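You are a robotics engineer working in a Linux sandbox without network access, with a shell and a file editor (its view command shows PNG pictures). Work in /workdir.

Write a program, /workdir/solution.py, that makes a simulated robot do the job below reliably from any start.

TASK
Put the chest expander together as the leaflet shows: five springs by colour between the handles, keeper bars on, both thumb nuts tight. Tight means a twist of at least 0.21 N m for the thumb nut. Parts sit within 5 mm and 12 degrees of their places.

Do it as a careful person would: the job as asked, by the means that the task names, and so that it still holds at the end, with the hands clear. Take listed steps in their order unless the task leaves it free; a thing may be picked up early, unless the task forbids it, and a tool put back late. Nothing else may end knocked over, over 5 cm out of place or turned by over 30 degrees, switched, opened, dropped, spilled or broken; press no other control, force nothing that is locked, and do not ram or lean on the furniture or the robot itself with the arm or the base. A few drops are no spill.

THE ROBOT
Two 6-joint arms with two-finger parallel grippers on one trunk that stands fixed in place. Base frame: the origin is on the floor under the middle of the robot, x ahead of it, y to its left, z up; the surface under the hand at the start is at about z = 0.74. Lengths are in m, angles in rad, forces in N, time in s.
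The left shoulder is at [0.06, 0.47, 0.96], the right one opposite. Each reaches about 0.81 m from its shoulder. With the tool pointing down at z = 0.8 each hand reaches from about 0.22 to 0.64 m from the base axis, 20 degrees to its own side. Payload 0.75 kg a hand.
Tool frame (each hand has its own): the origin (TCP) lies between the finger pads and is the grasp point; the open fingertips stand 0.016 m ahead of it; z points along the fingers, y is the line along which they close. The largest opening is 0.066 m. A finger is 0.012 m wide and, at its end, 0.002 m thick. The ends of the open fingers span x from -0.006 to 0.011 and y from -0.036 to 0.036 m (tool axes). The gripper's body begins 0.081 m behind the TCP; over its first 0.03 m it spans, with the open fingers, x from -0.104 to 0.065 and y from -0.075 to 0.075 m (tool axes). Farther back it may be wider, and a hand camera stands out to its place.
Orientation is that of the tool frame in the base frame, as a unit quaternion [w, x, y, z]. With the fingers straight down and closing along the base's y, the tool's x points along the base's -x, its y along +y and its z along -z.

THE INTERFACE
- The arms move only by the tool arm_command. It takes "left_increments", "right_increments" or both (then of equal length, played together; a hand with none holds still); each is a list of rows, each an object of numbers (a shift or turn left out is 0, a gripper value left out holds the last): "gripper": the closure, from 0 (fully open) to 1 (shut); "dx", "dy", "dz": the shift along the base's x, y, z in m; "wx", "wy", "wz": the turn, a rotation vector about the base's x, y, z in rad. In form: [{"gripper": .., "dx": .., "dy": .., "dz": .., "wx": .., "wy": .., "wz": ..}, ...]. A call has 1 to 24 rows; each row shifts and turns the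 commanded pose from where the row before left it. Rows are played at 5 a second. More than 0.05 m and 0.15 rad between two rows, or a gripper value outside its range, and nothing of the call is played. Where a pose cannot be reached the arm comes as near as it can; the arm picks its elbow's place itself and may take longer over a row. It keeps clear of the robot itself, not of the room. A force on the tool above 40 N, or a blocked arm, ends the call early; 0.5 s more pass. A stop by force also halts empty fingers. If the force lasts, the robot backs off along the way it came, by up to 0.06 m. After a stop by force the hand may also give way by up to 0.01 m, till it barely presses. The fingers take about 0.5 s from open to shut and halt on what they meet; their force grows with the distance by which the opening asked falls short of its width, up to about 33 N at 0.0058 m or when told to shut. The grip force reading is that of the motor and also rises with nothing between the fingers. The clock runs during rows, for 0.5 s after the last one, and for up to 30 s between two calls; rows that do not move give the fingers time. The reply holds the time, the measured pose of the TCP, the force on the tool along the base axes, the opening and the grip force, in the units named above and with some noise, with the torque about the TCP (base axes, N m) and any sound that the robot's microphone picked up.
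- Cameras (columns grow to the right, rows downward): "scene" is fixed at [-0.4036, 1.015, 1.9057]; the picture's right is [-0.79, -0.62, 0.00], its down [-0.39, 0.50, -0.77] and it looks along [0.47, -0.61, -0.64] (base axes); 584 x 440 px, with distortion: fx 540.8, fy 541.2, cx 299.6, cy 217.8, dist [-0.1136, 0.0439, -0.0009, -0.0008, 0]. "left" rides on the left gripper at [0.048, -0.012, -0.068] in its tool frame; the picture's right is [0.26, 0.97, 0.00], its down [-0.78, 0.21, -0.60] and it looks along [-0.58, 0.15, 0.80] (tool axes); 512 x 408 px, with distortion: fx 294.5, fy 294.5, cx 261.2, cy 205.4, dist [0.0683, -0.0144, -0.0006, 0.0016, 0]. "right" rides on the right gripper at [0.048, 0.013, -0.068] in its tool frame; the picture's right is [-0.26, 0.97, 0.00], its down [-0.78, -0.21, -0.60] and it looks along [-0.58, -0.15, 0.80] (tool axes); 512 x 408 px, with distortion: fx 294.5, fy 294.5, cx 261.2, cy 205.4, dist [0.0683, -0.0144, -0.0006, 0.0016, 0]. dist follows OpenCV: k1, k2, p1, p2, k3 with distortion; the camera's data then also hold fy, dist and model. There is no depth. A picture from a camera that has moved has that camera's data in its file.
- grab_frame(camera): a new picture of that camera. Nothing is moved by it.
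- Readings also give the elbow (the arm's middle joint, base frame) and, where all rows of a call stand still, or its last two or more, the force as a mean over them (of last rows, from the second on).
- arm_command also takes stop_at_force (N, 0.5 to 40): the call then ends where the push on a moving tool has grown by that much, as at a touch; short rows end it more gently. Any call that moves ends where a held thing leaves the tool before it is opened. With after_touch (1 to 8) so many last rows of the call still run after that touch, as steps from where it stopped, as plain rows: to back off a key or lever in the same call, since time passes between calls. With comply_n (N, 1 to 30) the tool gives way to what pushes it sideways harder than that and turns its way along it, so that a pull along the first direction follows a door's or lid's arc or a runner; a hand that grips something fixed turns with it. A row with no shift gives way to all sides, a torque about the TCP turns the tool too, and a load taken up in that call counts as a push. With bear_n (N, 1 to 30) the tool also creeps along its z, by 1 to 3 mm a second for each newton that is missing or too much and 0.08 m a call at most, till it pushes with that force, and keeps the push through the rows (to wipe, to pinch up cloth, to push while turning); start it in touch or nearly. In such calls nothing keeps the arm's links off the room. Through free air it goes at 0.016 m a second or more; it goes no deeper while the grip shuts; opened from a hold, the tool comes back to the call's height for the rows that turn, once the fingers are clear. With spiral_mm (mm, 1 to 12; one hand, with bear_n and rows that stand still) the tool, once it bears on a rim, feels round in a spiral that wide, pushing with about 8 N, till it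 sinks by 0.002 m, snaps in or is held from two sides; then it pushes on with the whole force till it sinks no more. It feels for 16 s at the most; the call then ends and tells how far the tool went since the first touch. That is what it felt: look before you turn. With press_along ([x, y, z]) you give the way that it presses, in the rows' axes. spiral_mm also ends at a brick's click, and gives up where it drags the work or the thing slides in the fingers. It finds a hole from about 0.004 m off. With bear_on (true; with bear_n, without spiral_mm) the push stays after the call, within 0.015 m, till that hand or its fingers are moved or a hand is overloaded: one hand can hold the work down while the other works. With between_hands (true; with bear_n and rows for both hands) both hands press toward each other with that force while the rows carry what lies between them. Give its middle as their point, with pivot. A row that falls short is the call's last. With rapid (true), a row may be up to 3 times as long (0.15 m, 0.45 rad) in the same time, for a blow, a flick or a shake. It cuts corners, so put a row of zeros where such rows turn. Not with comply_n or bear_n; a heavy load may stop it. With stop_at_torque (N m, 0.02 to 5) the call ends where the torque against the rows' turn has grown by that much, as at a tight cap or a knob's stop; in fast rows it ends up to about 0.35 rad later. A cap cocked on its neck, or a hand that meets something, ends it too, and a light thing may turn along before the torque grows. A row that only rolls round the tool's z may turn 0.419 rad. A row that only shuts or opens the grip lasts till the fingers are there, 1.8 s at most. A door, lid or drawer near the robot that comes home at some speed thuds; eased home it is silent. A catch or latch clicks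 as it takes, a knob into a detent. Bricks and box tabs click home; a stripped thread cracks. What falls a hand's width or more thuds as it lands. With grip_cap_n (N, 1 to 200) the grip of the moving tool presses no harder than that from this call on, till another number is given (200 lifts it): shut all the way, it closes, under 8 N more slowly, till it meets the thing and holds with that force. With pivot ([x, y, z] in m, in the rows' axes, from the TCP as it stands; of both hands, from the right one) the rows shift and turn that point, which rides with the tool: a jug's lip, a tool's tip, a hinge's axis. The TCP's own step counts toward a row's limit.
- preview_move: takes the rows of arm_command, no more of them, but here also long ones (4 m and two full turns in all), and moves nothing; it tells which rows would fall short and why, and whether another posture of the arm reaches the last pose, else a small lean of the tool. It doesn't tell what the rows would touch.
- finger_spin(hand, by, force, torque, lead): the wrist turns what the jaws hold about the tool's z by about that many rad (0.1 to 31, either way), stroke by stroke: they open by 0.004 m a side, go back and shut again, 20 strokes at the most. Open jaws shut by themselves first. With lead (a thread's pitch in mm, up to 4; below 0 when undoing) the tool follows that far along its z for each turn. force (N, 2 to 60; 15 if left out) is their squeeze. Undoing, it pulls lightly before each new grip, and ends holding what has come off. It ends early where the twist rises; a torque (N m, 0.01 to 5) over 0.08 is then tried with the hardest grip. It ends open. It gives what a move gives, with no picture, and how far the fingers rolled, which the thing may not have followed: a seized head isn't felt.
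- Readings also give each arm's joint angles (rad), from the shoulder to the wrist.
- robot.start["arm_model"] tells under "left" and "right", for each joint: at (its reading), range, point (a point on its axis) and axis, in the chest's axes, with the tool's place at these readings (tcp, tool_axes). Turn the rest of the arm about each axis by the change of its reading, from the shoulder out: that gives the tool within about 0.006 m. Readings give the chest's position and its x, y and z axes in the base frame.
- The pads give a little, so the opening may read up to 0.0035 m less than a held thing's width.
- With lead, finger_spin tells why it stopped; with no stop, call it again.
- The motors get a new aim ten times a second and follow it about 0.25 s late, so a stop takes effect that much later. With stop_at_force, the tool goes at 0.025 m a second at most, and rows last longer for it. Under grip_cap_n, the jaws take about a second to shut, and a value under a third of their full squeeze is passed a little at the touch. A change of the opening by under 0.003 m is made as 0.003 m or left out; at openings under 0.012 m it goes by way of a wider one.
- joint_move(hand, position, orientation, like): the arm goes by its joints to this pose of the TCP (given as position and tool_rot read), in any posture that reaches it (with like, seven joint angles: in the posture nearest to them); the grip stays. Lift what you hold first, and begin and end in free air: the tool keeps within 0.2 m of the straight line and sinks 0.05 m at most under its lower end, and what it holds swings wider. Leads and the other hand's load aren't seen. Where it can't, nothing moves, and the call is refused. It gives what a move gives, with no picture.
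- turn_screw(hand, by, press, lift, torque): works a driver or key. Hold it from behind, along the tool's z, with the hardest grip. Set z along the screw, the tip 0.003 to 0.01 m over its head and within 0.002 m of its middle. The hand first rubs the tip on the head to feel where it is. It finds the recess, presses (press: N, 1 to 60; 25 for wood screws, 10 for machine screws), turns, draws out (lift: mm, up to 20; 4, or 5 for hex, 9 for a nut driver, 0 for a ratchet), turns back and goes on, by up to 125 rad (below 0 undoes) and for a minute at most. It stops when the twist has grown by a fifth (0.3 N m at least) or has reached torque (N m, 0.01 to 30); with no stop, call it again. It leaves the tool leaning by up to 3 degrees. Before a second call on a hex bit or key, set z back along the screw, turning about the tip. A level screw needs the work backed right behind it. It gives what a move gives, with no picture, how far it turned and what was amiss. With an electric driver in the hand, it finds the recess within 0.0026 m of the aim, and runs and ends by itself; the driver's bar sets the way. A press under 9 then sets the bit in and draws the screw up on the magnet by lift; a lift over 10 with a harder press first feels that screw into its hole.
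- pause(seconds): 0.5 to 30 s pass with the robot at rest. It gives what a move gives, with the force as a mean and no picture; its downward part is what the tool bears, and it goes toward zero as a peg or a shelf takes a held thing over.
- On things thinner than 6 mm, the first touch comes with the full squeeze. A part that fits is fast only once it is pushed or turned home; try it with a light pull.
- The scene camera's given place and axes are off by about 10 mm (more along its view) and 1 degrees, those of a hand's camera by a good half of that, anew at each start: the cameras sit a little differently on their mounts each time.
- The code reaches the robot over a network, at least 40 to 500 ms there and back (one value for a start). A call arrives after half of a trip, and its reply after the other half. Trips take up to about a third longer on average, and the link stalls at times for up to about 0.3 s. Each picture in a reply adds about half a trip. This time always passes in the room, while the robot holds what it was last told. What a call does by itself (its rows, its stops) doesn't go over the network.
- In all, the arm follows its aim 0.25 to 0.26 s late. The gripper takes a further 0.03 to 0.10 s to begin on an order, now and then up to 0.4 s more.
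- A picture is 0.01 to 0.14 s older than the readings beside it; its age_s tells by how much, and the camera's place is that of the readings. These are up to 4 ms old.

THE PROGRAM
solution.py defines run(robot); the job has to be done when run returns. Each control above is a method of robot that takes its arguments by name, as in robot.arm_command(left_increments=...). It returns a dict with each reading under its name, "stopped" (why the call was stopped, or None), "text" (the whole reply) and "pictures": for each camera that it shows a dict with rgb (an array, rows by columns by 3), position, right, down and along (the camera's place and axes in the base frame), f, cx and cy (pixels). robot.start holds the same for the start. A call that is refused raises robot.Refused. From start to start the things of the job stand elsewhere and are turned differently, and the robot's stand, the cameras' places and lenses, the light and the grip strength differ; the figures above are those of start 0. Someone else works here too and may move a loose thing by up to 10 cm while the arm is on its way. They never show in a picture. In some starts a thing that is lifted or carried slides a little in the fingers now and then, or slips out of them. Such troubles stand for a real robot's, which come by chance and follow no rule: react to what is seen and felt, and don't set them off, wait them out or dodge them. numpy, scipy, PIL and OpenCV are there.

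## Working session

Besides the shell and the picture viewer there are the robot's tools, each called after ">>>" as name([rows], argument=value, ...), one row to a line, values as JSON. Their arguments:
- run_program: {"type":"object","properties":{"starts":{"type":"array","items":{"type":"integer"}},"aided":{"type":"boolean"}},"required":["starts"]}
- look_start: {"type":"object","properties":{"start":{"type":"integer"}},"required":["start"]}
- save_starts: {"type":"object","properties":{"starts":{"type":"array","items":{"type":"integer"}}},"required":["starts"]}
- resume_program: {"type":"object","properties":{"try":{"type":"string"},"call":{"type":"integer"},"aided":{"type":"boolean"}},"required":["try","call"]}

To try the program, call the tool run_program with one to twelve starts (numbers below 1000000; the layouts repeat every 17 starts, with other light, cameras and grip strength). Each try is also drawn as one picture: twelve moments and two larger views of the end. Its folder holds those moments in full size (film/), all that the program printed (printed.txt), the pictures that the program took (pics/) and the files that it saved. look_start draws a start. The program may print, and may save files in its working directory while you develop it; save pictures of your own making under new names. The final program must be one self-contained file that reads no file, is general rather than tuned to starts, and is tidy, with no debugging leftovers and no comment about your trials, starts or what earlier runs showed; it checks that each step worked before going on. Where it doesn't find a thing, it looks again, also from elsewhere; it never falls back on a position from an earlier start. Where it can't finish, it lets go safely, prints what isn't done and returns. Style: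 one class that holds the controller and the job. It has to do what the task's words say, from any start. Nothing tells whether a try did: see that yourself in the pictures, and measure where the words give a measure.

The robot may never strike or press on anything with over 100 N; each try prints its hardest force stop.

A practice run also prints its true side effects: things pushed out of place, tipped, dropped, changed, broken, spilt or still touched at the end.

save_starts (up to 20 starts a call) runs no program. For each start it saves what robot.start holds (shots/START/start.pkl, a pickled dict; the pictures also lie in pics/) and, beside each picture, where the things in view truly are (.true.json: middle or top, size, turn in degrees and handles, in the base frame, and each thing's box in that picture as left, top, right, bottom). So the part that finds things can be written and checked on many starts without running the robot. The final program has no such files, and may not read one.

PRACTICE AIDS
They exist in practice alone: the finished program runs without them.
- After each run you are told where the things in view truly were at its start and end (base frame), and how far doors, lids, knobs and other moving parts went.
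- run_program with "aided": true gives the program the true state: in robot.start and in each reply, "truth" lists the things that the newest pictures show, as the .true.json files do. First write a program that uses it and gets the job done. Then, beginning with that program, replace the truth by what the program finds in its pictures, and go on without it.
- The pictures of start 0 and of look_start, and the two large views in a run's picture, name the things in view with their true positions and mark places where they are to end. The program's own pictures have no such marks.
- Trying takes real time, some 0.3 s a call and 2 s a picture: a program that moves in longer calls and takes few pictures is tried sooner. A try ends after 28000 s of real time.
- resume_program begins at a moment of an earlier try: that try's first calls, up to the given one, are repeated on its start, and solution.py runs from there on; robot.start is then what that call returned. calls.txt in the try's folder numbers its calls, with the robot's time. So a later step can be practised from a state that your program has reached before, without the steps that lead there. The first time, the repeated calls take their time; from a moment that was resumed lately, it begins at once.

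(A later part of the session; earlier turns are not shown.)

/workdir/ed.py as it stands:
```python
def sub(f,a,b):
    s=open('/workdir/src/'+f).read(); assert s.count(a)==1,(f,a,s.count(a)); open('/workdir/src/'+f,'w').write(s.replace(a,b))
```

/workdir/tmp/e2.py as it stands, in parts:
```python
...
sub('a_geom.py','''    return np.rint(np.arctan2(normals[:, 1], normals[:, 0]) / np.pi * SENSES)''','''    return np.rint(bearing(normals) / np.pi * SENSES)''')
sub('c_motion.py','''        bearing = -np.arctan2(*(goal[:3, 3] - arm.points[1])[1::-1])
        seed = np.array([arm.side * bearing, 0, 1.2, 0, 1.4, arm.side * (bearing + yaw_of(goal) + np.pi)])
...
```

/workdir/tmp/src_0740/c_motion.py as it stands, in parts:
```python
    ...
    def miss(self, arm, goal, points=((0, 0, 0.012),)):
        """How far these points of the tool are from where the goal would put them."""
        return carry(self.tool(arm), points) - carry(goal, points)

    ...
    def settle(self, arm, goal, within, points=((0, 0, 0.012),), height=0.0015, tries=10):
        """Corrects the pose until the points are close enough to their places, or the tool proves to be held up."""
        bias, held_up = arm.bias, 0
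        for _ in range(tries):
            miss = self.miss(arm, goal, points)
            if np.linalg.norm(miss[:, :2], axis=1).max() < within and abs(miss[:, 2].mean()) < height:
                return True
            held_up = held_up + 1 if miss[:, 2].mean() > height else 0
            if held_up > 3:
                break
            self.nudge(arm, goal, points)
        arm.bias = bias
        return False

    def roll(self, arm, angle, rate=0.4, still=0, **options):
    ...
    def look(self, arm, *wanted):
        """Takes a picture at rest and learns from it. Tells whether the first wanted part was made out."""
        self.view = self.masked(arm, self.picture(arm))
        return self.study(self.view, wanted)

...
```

```bash
cd /workdir; a=$(grep -n "self.table = (cv2" final_solution.py | cut -d: -f1); b=$(grep -n "handles, springs and keepers" final_solution.py | cut -d: -f1); sed -n "$((a+1)),${b}p" final_solution.py; a=$(grep -n "def jostle" final_solution.py | cut -d: -f1); sed -n "${a},$((a+32))p" final_solution.py
```

```text
    # ------------------------------------------------------------------- taking and laying down

    @staticmethod
    def level(pose):
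        return flat(*pose[:3, 3], yaw_of(pose))

    def grasp_frame(self, part):
        """The part's pose as the holds are reckoned from it: a long part's roll and a doubtful slant do not count."""
        if part.holder and not part.model.period:
            axis = part.holder.hold.pose[:3, :3] @ part.pose[:3, 2]
            slant = np.cross((0, 0, 1), axis) * (axis[2] < 0.997)
            return frame(part.pose[:3, 3], part.holder.hold.pose[:3, :3].T @ turn(slant))
        if part in self.springs:
            along = part.pose[:3, 0]
            across = np.cross(part.holder.hold.pose[2, :3] if part.holder else (0, 0, 1), along)
            across /= np.linalg.norm(across)
            return frame(part.pose[:3, 3], np.c_[along, across, np.cross(along, across)])
        if part.holder:
            return part.pose
        roll = np.arctan2(part.pose[2, 0], part.pose[2, 2]) if part in self.keepers else 0
        pose = part.pose @ frame(rotation=(0, roll, 0))
        return self.level(pose) if pose[2, 2] > 0.998 else pose

    def carrying(self, arm, goal, rise=0.0):
        """The tool pose that has the held part so far above the goal."""
        return raised(goal, rise) @ inverse(self.grasp_frame(arm.part))

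    @staticmethod
    def alike(part, pose):
        """All poses in which the part would lie just as in this one."""
        return [pose @ flat(0, 0, 0, yaw) for yaw in np.arange(0, 6.2, part.model.period or np.pi / 6)]

    def crowding(self, part, start, hold):
        """The share of the opened fingers that would meet other parts, or the edge of a board beside a nut."""
        tool, half = start @ hold.pose, hold.width * 500 + 4
        points = 1e-3 * np.array([(x * (1 + rise / 25), side * (half + outer * (2 + rise * 0.45)), 16 - rise)
                                  for x in (-4, 3, 10) for side in (1, -1) for outer in (0, 1)
                                  for rise in (0, 6, 12, 20, 30)])
        boards = [board for board in self.boards if part not in self.nuts
                  or (np.abs(inverse(board.pose) @ start)[:2, 3] < board.model.high[:2]).all()]
        return sum(inside(other.model, carry(inverse(other.pose) @ tool, points), 5e-4).mean() for other in self.parts
                   if other is not part and other not in boards and other.pose is not None and not other.holder)

    def ways(self, arm, part, start, goal):
        """The cost of each hold for carrying a part from start to goal, and the goal's best form for it."""
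        poses = np.array([hold.pose for hold in part.model.holds])
        goals = self.alike(part, goal)
        there = np.array([strain(arm, goal @ poses) for goal in goals])
        costs = np.array([hold.cost for hold in part.model.holds]) + strain(arm, start @ poses) + there.min(0)
        return costs, [goals[k] for k in there.argmin(0)]

    def best_way(self, part, goal, arm, suits=lambda hold, end: True, wary=True, start=None):
        """Hold and goal for one carry, or None if the arm cannot do it. Unless wary, it may brush a neighbour."""
        start = self.grasp_frame(part) if start is None else start
        costs, goals = self.ways(arm, part, start, goal)
        if not wary:
            costs += [2 * self.crowding(part, start, hold) for hold in part.model.holds]
        if self.failures > 1:                                                   # other holds get their chance
            costs += self.random.uniform(0, 0.2, len(costs))
        for cost, hold, end in sorted(zip(costs, part.model.holds, goals), key=lambda option: option[0]):
            poses = [raised(pose @ hold.pose, rise) for pose in (start, end) for rise in (0, 0.08)]
            if (cost < np.inf and suits(hold, end) and all(self.reach(arm, pose, 0.42) is not None for pose in poses)
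                    and not (wary and self.crowding(part, start, hold))):
                return SimpleNamespace(cost=cost, arm=arm, hold=hold, goal=end)
        return None

    def free_poses(self, model, height, ignored, yaws, rank, margin, count=12):
        """For each heading, the best-ranked places where a model fits on the bare table."""
        others = [part for part in self.parts if part not in ignored and part.pose is not None and not part.holder]
        free = (self.table & ~self.footprint(others, margin=margin)).astype(np.uint8)
        for yaw in yaws:
            corners = ground_plan(model, flat(0, 0, 0, yaw)) / MAP_PITCH
            half = int(np.abs(corners).max()) + 1
            kernel = np.zeros((2 * half + 1, 2 * half + 1), np.uint8)
            cv2.fillConvexPoly(kernel, np.rint(corners + half).astype(np.int32), 1)
            places = MAP_CORNER + MAP_PITCH * np.argwhere(cv2.erode(free, kernel, borderValue=0))[:, ::-1]
            for k in np.argsort(rank(places, yaw))[:count * 4:4]:
                yield flat(*places[k], height, yaw)

    def exposure(self, part, places):
        """How readily a part that is dropped at these places would roll over the edge of the known table."""
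        inland = cv2.distanceTransform(self.table.astype(np.uint8), cv2.DIST_L2, 5) * MAP_PITCH
        columns, rows = np.rint((places - MAP_CORNER) / MAP_PITCH).astype(int).T
        return {"nut": 2.5, "spring": 1.0}.get(part.kind, 0.25) * np.maximum(1 - inland[rows, columns] / 0.15, 0) ** 2

    @staticmethod
    def distance(arm, places):
        """From the arm's shoulder, as seen from above."""
        return np.linalg.norm(places - arm.points[1][:2], axis=-1)

    def stopover(self, part, goal, first, last, limit):
        """A way for the first arm to a free place from which the last arm takes the part on at less than this cost."""
        start = self.grasp_frame(part)
        height, yaws = TABLE + 0.0075 * (part in self.springs), np.arange(0, part.model.period or 0.1, np.pi / 6)

        def rank(places, _):
            far = np.maximum(self.distance(first, places), self.distance(last, places)).clip(0.55)
            return far + 0.06 * self.exposure(part, places) + 0.05 * np.linalg.norm(places - start[:2, 3], axis=1)

        def cost(pose):
            carries = self.ways(first, part, start, pose)[0].min() + self.ways(last, part, pose, goal)[0].min()
            return carries + self.exposure(part, pose[:2, 3])

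        poses = [pose for pose in self.free_poses(grown(part.model, 0.011), height, [part], yaws, rank, 0.015)
                 if self.off(part, pose) > 0.02]
        for wary, pose in itertools.product((True, False), sorted(poses, key=cost)[:12]):
            way = self.best_way(part, pose, first, wary=wary)
            onward = way and self.best_way(part, goal, last, wary=wary, start=pose)
            if onward and onward.cost < limit:
                return way
        return None

    def approach(self, arm, part, hold):
        """Brings the fingers to a hold, after a look from above and another from close by."""
        model, goal = part.model, self.grasp_frame(part) @ hold.pose
        for rise, back in ((0.08, 0.04 * max(hold.tilt, 0)), (0.022, 0)):
            self.travel(arm, raised(goal, rise) @ frame((back, 0, 0)))
            if not self.look(arm, part):
                part.missing = True
                raise RuntimeError("it is not where it was")
            if part.model is not model:
                raise RuntimeError("it lies another way up")
            before, goal = goal, self.grasp_frame(part) @ hold.pose
            if np.abs(twist(inverse(before) @ goal) / ([0.012] * 3 + [0.12] * 3)).max() > 1:
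                raise RuntimeError("it has been moved")
            if part in self.nuts and self.is_seated(part):
                raise RuntimeError("it is on its stud already")
        self.grip(arm, hold.width + 0.012)
        self.settle(arm, raised(goal, 0.018), 0.0015, height=0.003)
        self.move(arm, raised(goal, 0.003))
        self.settle(arm, goal, 0.001, height=0.001, tries=5)
        self.shake([part], 0.0005)
        if np.linalg.norm(self.miss(arm, goal)) > 0.0035:
            raise RuntimeError("the fingers do not get to it")

    def grasp(self, part, way):
        """Shuts the fingers on a part."""
        arm, hold = way.arm, way.hold
        self.approach(arm, part, hold)
        self.grip(arm, 0.0)
        if not -0.005 < arm.width - hold.width < 0.003:
            self.grip(arm, hold.width + 0.012)
            raise RuntimeError("the fingers missed it")
        # The shut fingers have centred the part and squared it to their faces.
        tips = self.tool(arm) @ frame(TIP)
        off = twist(inverse(tips) @ self.grasp_frame(part) @ hold.pose @ frame(TIP))
        off *= (0, 1, 0, 0, 0, part.model.period > 0)
        off[3] = 0 if hold.round else np.arcsin((inverse(tips) @ part.pose)[1, 2])
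        self.forget(part, frame(TIP) @ step(-off) @ inverse(tips) @ part.pose)
        part.holder, arm.part, arm.hold = arm, part, hold
        self.doubt[part.at, part.at] += self.slid(part, 1.0)

    def pick(self, part, way):
        if part.pose[2, 3] < TABLE + BOARD + 0.003:
            part.home = self.level(part.pose)
        elif self.stud_awaits(part):                                            # a nut so high may be on its stud
            self.inspect()
        self.grasp(part, way)
        self.move(way.arm, raised(self.tool(way.arm), 0.035), pace=0.4)
        if part in self.springs:
            self.rise(way.arm)
            self.check_hold(way.arm)

    def check_hold(self, arm, *others):
        """Checks by the opening and by a picture that the part is in the hand, and learns how it sits there."""
        part = arm.part
        if arm.width < arm.hold.width - 0.006:
            raise RuntimeError("it has slipped out")
        seen = self.look(arm, part, *others)
        return seen

    def let_go(self, arm, margin=0.004):
        """Opens a little, rises clear, and only then opens wide."""
        part, arm.part = arm.part, None
        self.hand_over(part, None)
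        self.shake([part], 0.0008, 0.002)
        self.grip(arm, arm.hold.width + 2 * margin)
        self.move(arm, raised(self.tool(arm), 0.03), pace=0.4)
        self.grip(arm, self.OPEN)
        self.move(arm, raised(self.tool(arm), 0.04))

    def lower(self, arm, goal):
        """Takes the held part down to its place. If it has swung in the fingers, its low end is set down first
        and the hand comes down about that end."""
        part, swung = arm.part, arm.part.pose
        swing = np.arcsin(np.cross(arm.hold.pose[2, :3], self.grasp_frame(part)[:3, 2])[1])
        if abs(swing) < 0.14:
            self.move(arm, self.carrying(arm, goal, 0.007), pace=0.5)
            return
        part.pose = frame(TIP, (0, -swing, 0)) @ frame(-TIP) @ swung
        end = self.carrying(arm, goal, 0.003)
        lowest = part.model.points[carry(end @ swung, part.model.points)[:, 2].argmin()]
        self.move(arm, frame(carry(end @ part.pose, lowest) - carry(end @ swung, lowest)) @ end, pace=0.5)
        self.move(arm, end, pace=0.3)

    def lay(self, arm, goal, within=0.002, watched=False, sliding=False):
        """Lays the held part down; goal() tells where. The other hand's camera may help."""
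        part = arm.part
        if sliding:
            self.move(arm, raised(self.tool(arm), 0.004), pace=0.5)
            self.check_hold(arm)
        else:
            above = raised(goal() @ arm.hold.pose, 0.04)
            self.travel(arm, self.aloft(arm, above) if part in self.springs else above, pace=0.7)
            self.check_hold(arm)
            self.lower(arm, goal())
        if watched:
            self.look(self.other(arm), *self.handles)
        corners = carry(part.pose, np.array([part.model.low, part.model.high]) * (1, 1, 0))
        self.settle(arm, self.carrying(arm, goal(), 0.0025), within, corners, 0.001)
        self.let_go(arm)
        self.rests(part, goal()[2, 3])
        part.missing = not self.look(arm, part)

    def tip(self, arm, goal, ground, margin):
        """Stands the held part on its edge, so that it falls over when the fingers open by the margin."""
        part = arm.part
        goal = raised(goal, ground - carry(goal, part.model.points)[:, 2].min())
        self.move(arm, self.carrying(arm, goal, 0.03), pace=0.6)
        self.check_hold(arm)
        self.move(arm, self.carrying(arm, goal, 0.005), pace=0.5)
        self.settle(arm, self.carrying(arm, goal, 0.0005), 0.005, height=0.001, tries=5)
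        self.let_go(arm, margin)
        self.find(part, afresh=True)

    def rests(self, part, height, within=0.0002):
        """Tells the filter that a part has come to lie level at this height."""
        self.shake([part], 0, 0.01)
        self.fuse(lambda: (part.pose, adjoint(inverse(part.pose)) @ self.place_rates(part)),
                  flat(*part.pose[:2, 3], height, yaw_of(part.pose)), spread(0, 0, 1, 0.1, 0.1, 0) / within ** 2)

    def off(self, part, goal):
        """How far the rim of a part is from where the goal would have it."""
        corners = np.array(list(itertools.product(*zip(part.model.low, part.model.high))))
        if not part.model.period:
            return np.linalg.norm(part.pose[:3, 3] - goal[:3, 3])
        return min(np.linalg.norm(carry(part.pose, corners) - carry(pose, corners), axis=1).max()
                   for pose in self.alike(part, goal))

    def bring(self, part, goal, arm, within=0.002, watched=False):
        """One carry toward a place on the table: to the place itself, or else to a stopover on the way there."""
        near = self.off(part, goal()) < 0.018 or part in self.handles and any(map(self.is_seated, self.springs))
        way = self.best_way(part, goal(), arm, lambda hold, end: not near or np.trace(inverse(end) @ part.pose) > 3)
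        if not way or way.cost > 1:
            for first in sorted(self.arms, key=lambda first: self.distance(first, part.pose[:2, 3])):
                detour = self.stopover(part, goal(), first, arm, way.cost - 0.3 if way else np.inf)
                if detour:
                    self.pick(part, detour)
                    self.lay(first, lambda: detour.goal)
                    return
        if not way:
            raise RuntimeError(f"a {part.name} is out of reach")
        turned = inverse(goal()) @ way.goal
        if watched:
            self.watch(self.other(arm))
        (self.grasp if near else self.pick)(part, way)
        self.lay(arm, lambda: goal() @ turned, within, watched, near)

    def room(self, places, yaw):
        """How far the expander would stay from the boards, with its middle at these places."""
        own, gaps = turn((0, 0, yaw))[:2, :2], []
        for board in self.boards:
            axes = np.c_[own, board.pose[:2, :2]]
            extent = WHOLE.high[:2] @ np.abs(own.T @ axes) + board.model.high[:2] @ np.abs(board.pose[:2, :2].T @ axes)
            gaps.append((np.abs((places - board.pose[:2, 3]) @ axes) - extent).max(-1))
        return np.minimum(*gaps)

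    def choose_site(self):
        """The middle of the expander, x toward the left handle: on bare table, each stud well within an arm's reach."""
        def rank(places, yaw):
            half, room = 0.12 * np.array([np.cos(yaw), np.sin(yaw)]), self.room(places, yaw)
            far = np.maximum(self.distance(self.left, places + half), self.distance(self.right, places - half))
            tight = 0.008 / np.maximum(room, 0.002) + 1000 * np.maximum(0.002 - room, 0)
            return far + np.maximum((far - 0.53) / 0.04, 0) ** 3 + tight + 1.5 * abs(yaw - np.pi / 2)

        options, yaws = [], np.radians(np.arange(30, 151, 2))
        for overhang in (0, 0.008, 0.016):
            core = grown(WHOLE, np.array([0, -overhang, 0]))
            options += [(rank(pose[:2, 3], yaw_of(pose)) + 40 * overhang, pose)
                        for pose in self.free_poses(core, TABLE, self.parts, yaws, rank, 0.0, 1)]
        if not options:
            raise RuntimeError("there is no room on the table")
        return min(options, key=lambda option: option[0])[1]

    def parking(self, part, arm):
        """A free place beside the work, well within an arm's reach."""
        def rank(places, _):
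            aside, far = np.linalg.norm(places - self.site[:2, 3], axis=-1), self.distance(arm, places)
            return (np.abs(far - 0.42) + 0.1 * aside + self.exposure(part, places)
                    + 10 * np.maximum(0.3 - aside, 0) + 10 * np.maximum(far - 0.54, 0))

        options = [(rank(pose[:2, 3], yaw) - 20 * room, pose) for yaw in (np.pi / 2, 0) for room in (0.02, 0.004)
                   for pose in self.free_poses(grown(part.model, room), TABLE, [part], [yaw], rank, 0.01, 1)]
        if not options:
            raise RuntimeError("there is no room on the table")
        return min(options, key=lambda option: option[0])[1]

    # -------------------------------------------------------------- handles, springs and keepers
    def jostle(self, arm, held=False):
        """Allows for a nut and its handle having moved together; while held, the nut has followed the fingers."""
        shift = frame((carry(self.tool(arm), self.NUT) - arm.nut.pose[:3, 3]) * (held, held, 0))
        arm.nut.pose, arm.handle.pose = shift @ arm.nut.pose, shift @ arm.handle.pose
        self.shake([arm.nut], 0.003, 0.0015)
        self.shake([arm.handle], 0.003)
        self.rests(arm.handle, TABLE, 0.001)
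        self.tie(arm)

    def see_nut(self, arm):
        """Looks at a nut on its stud, or at least at its handle."""
        if not self.look(arm, arm.nut, arm.handle) and id(arm.handle) not in self.view.fits:
            self.miss_parts([arm.nut, arm.handle])
        self.check_nut(arm)

    def check_nut(self, arm):
        if not self.is_seated(arm.nut):
            arm.down = False
            raise RuntimeError("it is not on its stud")
        self.tie(arm)

    def height(self, nut):
        return (nut.pose - self.seat(nut))[2, 3]

    def nut_pose(self, arm, yaw):
        """The tool pose for turning a nut, with the fingertips clear of the keeper."""
        x, y, z = self.seat(arm.nut)[:3, 3]
        return downward((x, y, max(z, arm.nut.pose[2, 3])), yaw) @ frame(-self.NUT)

    def take_nut(self, arm, wound, force):
        """Winds the open hand back, centres it on the nut and shuts it."""
        self.roll(arm, self.wound(arm) - wound)
        self.see_nut(arm)
```

```bash
cd /workdir; grep -n "check_hold" src/*.py; grep -n -A8 "def check_hold" src/e_handle.py; grep -n "= self.settle\|if self.settle\|not self.settle\|= self.drive\|return self.settle" src/*.py
```

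```text
src/e_handle.py:163:            self.check_hold(way.arm)
src/e_handle.py:165:    def check_hold(self, arm, *others):
src/e_handle.py:204:            self.check_hold(arm)
src/e_handle.py:208:            self.check_hold(arm)
src/e_handle.py:225:        self.check_hold(arm)
src/f_job.py:191:            self.check_hold(arm, arm.handle)
src/x11.py:10:            if spring.holder: s.check_hold(spring.holder)
src/x12.py:12:    s.pick(k,way); s.travel(arm,s.carrying(arm,way.goal,0.14)); s.check_hold(arm); up=s.tool(arm)
165:    def check_hold(self, arm, *others):
166-        """Checks by the opening and by a picture that the part is in the hand, and learns how it sits there."""
167-        part = arm.part
168-        if arm.width < arm.hold.width - 0.006:
169-            raise RuntimeError("it has slipped out")
170-        seen = self.look(arm, part, *others)
171-        self.report("held", part, mm(arm.width), six(part.pose @ arm.hold.pose))
172-        return seen
173-
```

```bash
cd /workdir; python3 - <<'E'
import sys; sys.path.insert(0,'/workdir')
from ed import sub
sub('e_handle.py','''        seen = self.look(arm, part, *others)
''','''        self.look(arm, part, *others)
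''')
sub('e_handle.py','''        return seen
''','')
sub('c_motion.py','''abs(miss[:, 2].mean()) < height:
                return True
''','''abs(miss[:, 2].mean()) < height:
                return
''')
sub('c_motion.py','''        arm.bias = bias
        return False
''','''        arm.bias = bias
''')
E
python3 build.py; python3 final.py go; grep -n "report\|note(" solution.py; python3 -c "import ast;ast.parse(open('solution.py').read())"; cp solution.py tmp/final_046.py; md5sum solution.py
```

```text
undefined set()
unknown attributes set() 2150 lines
bdf612e769bf72f6faa7735c2483c309  solution.py
```

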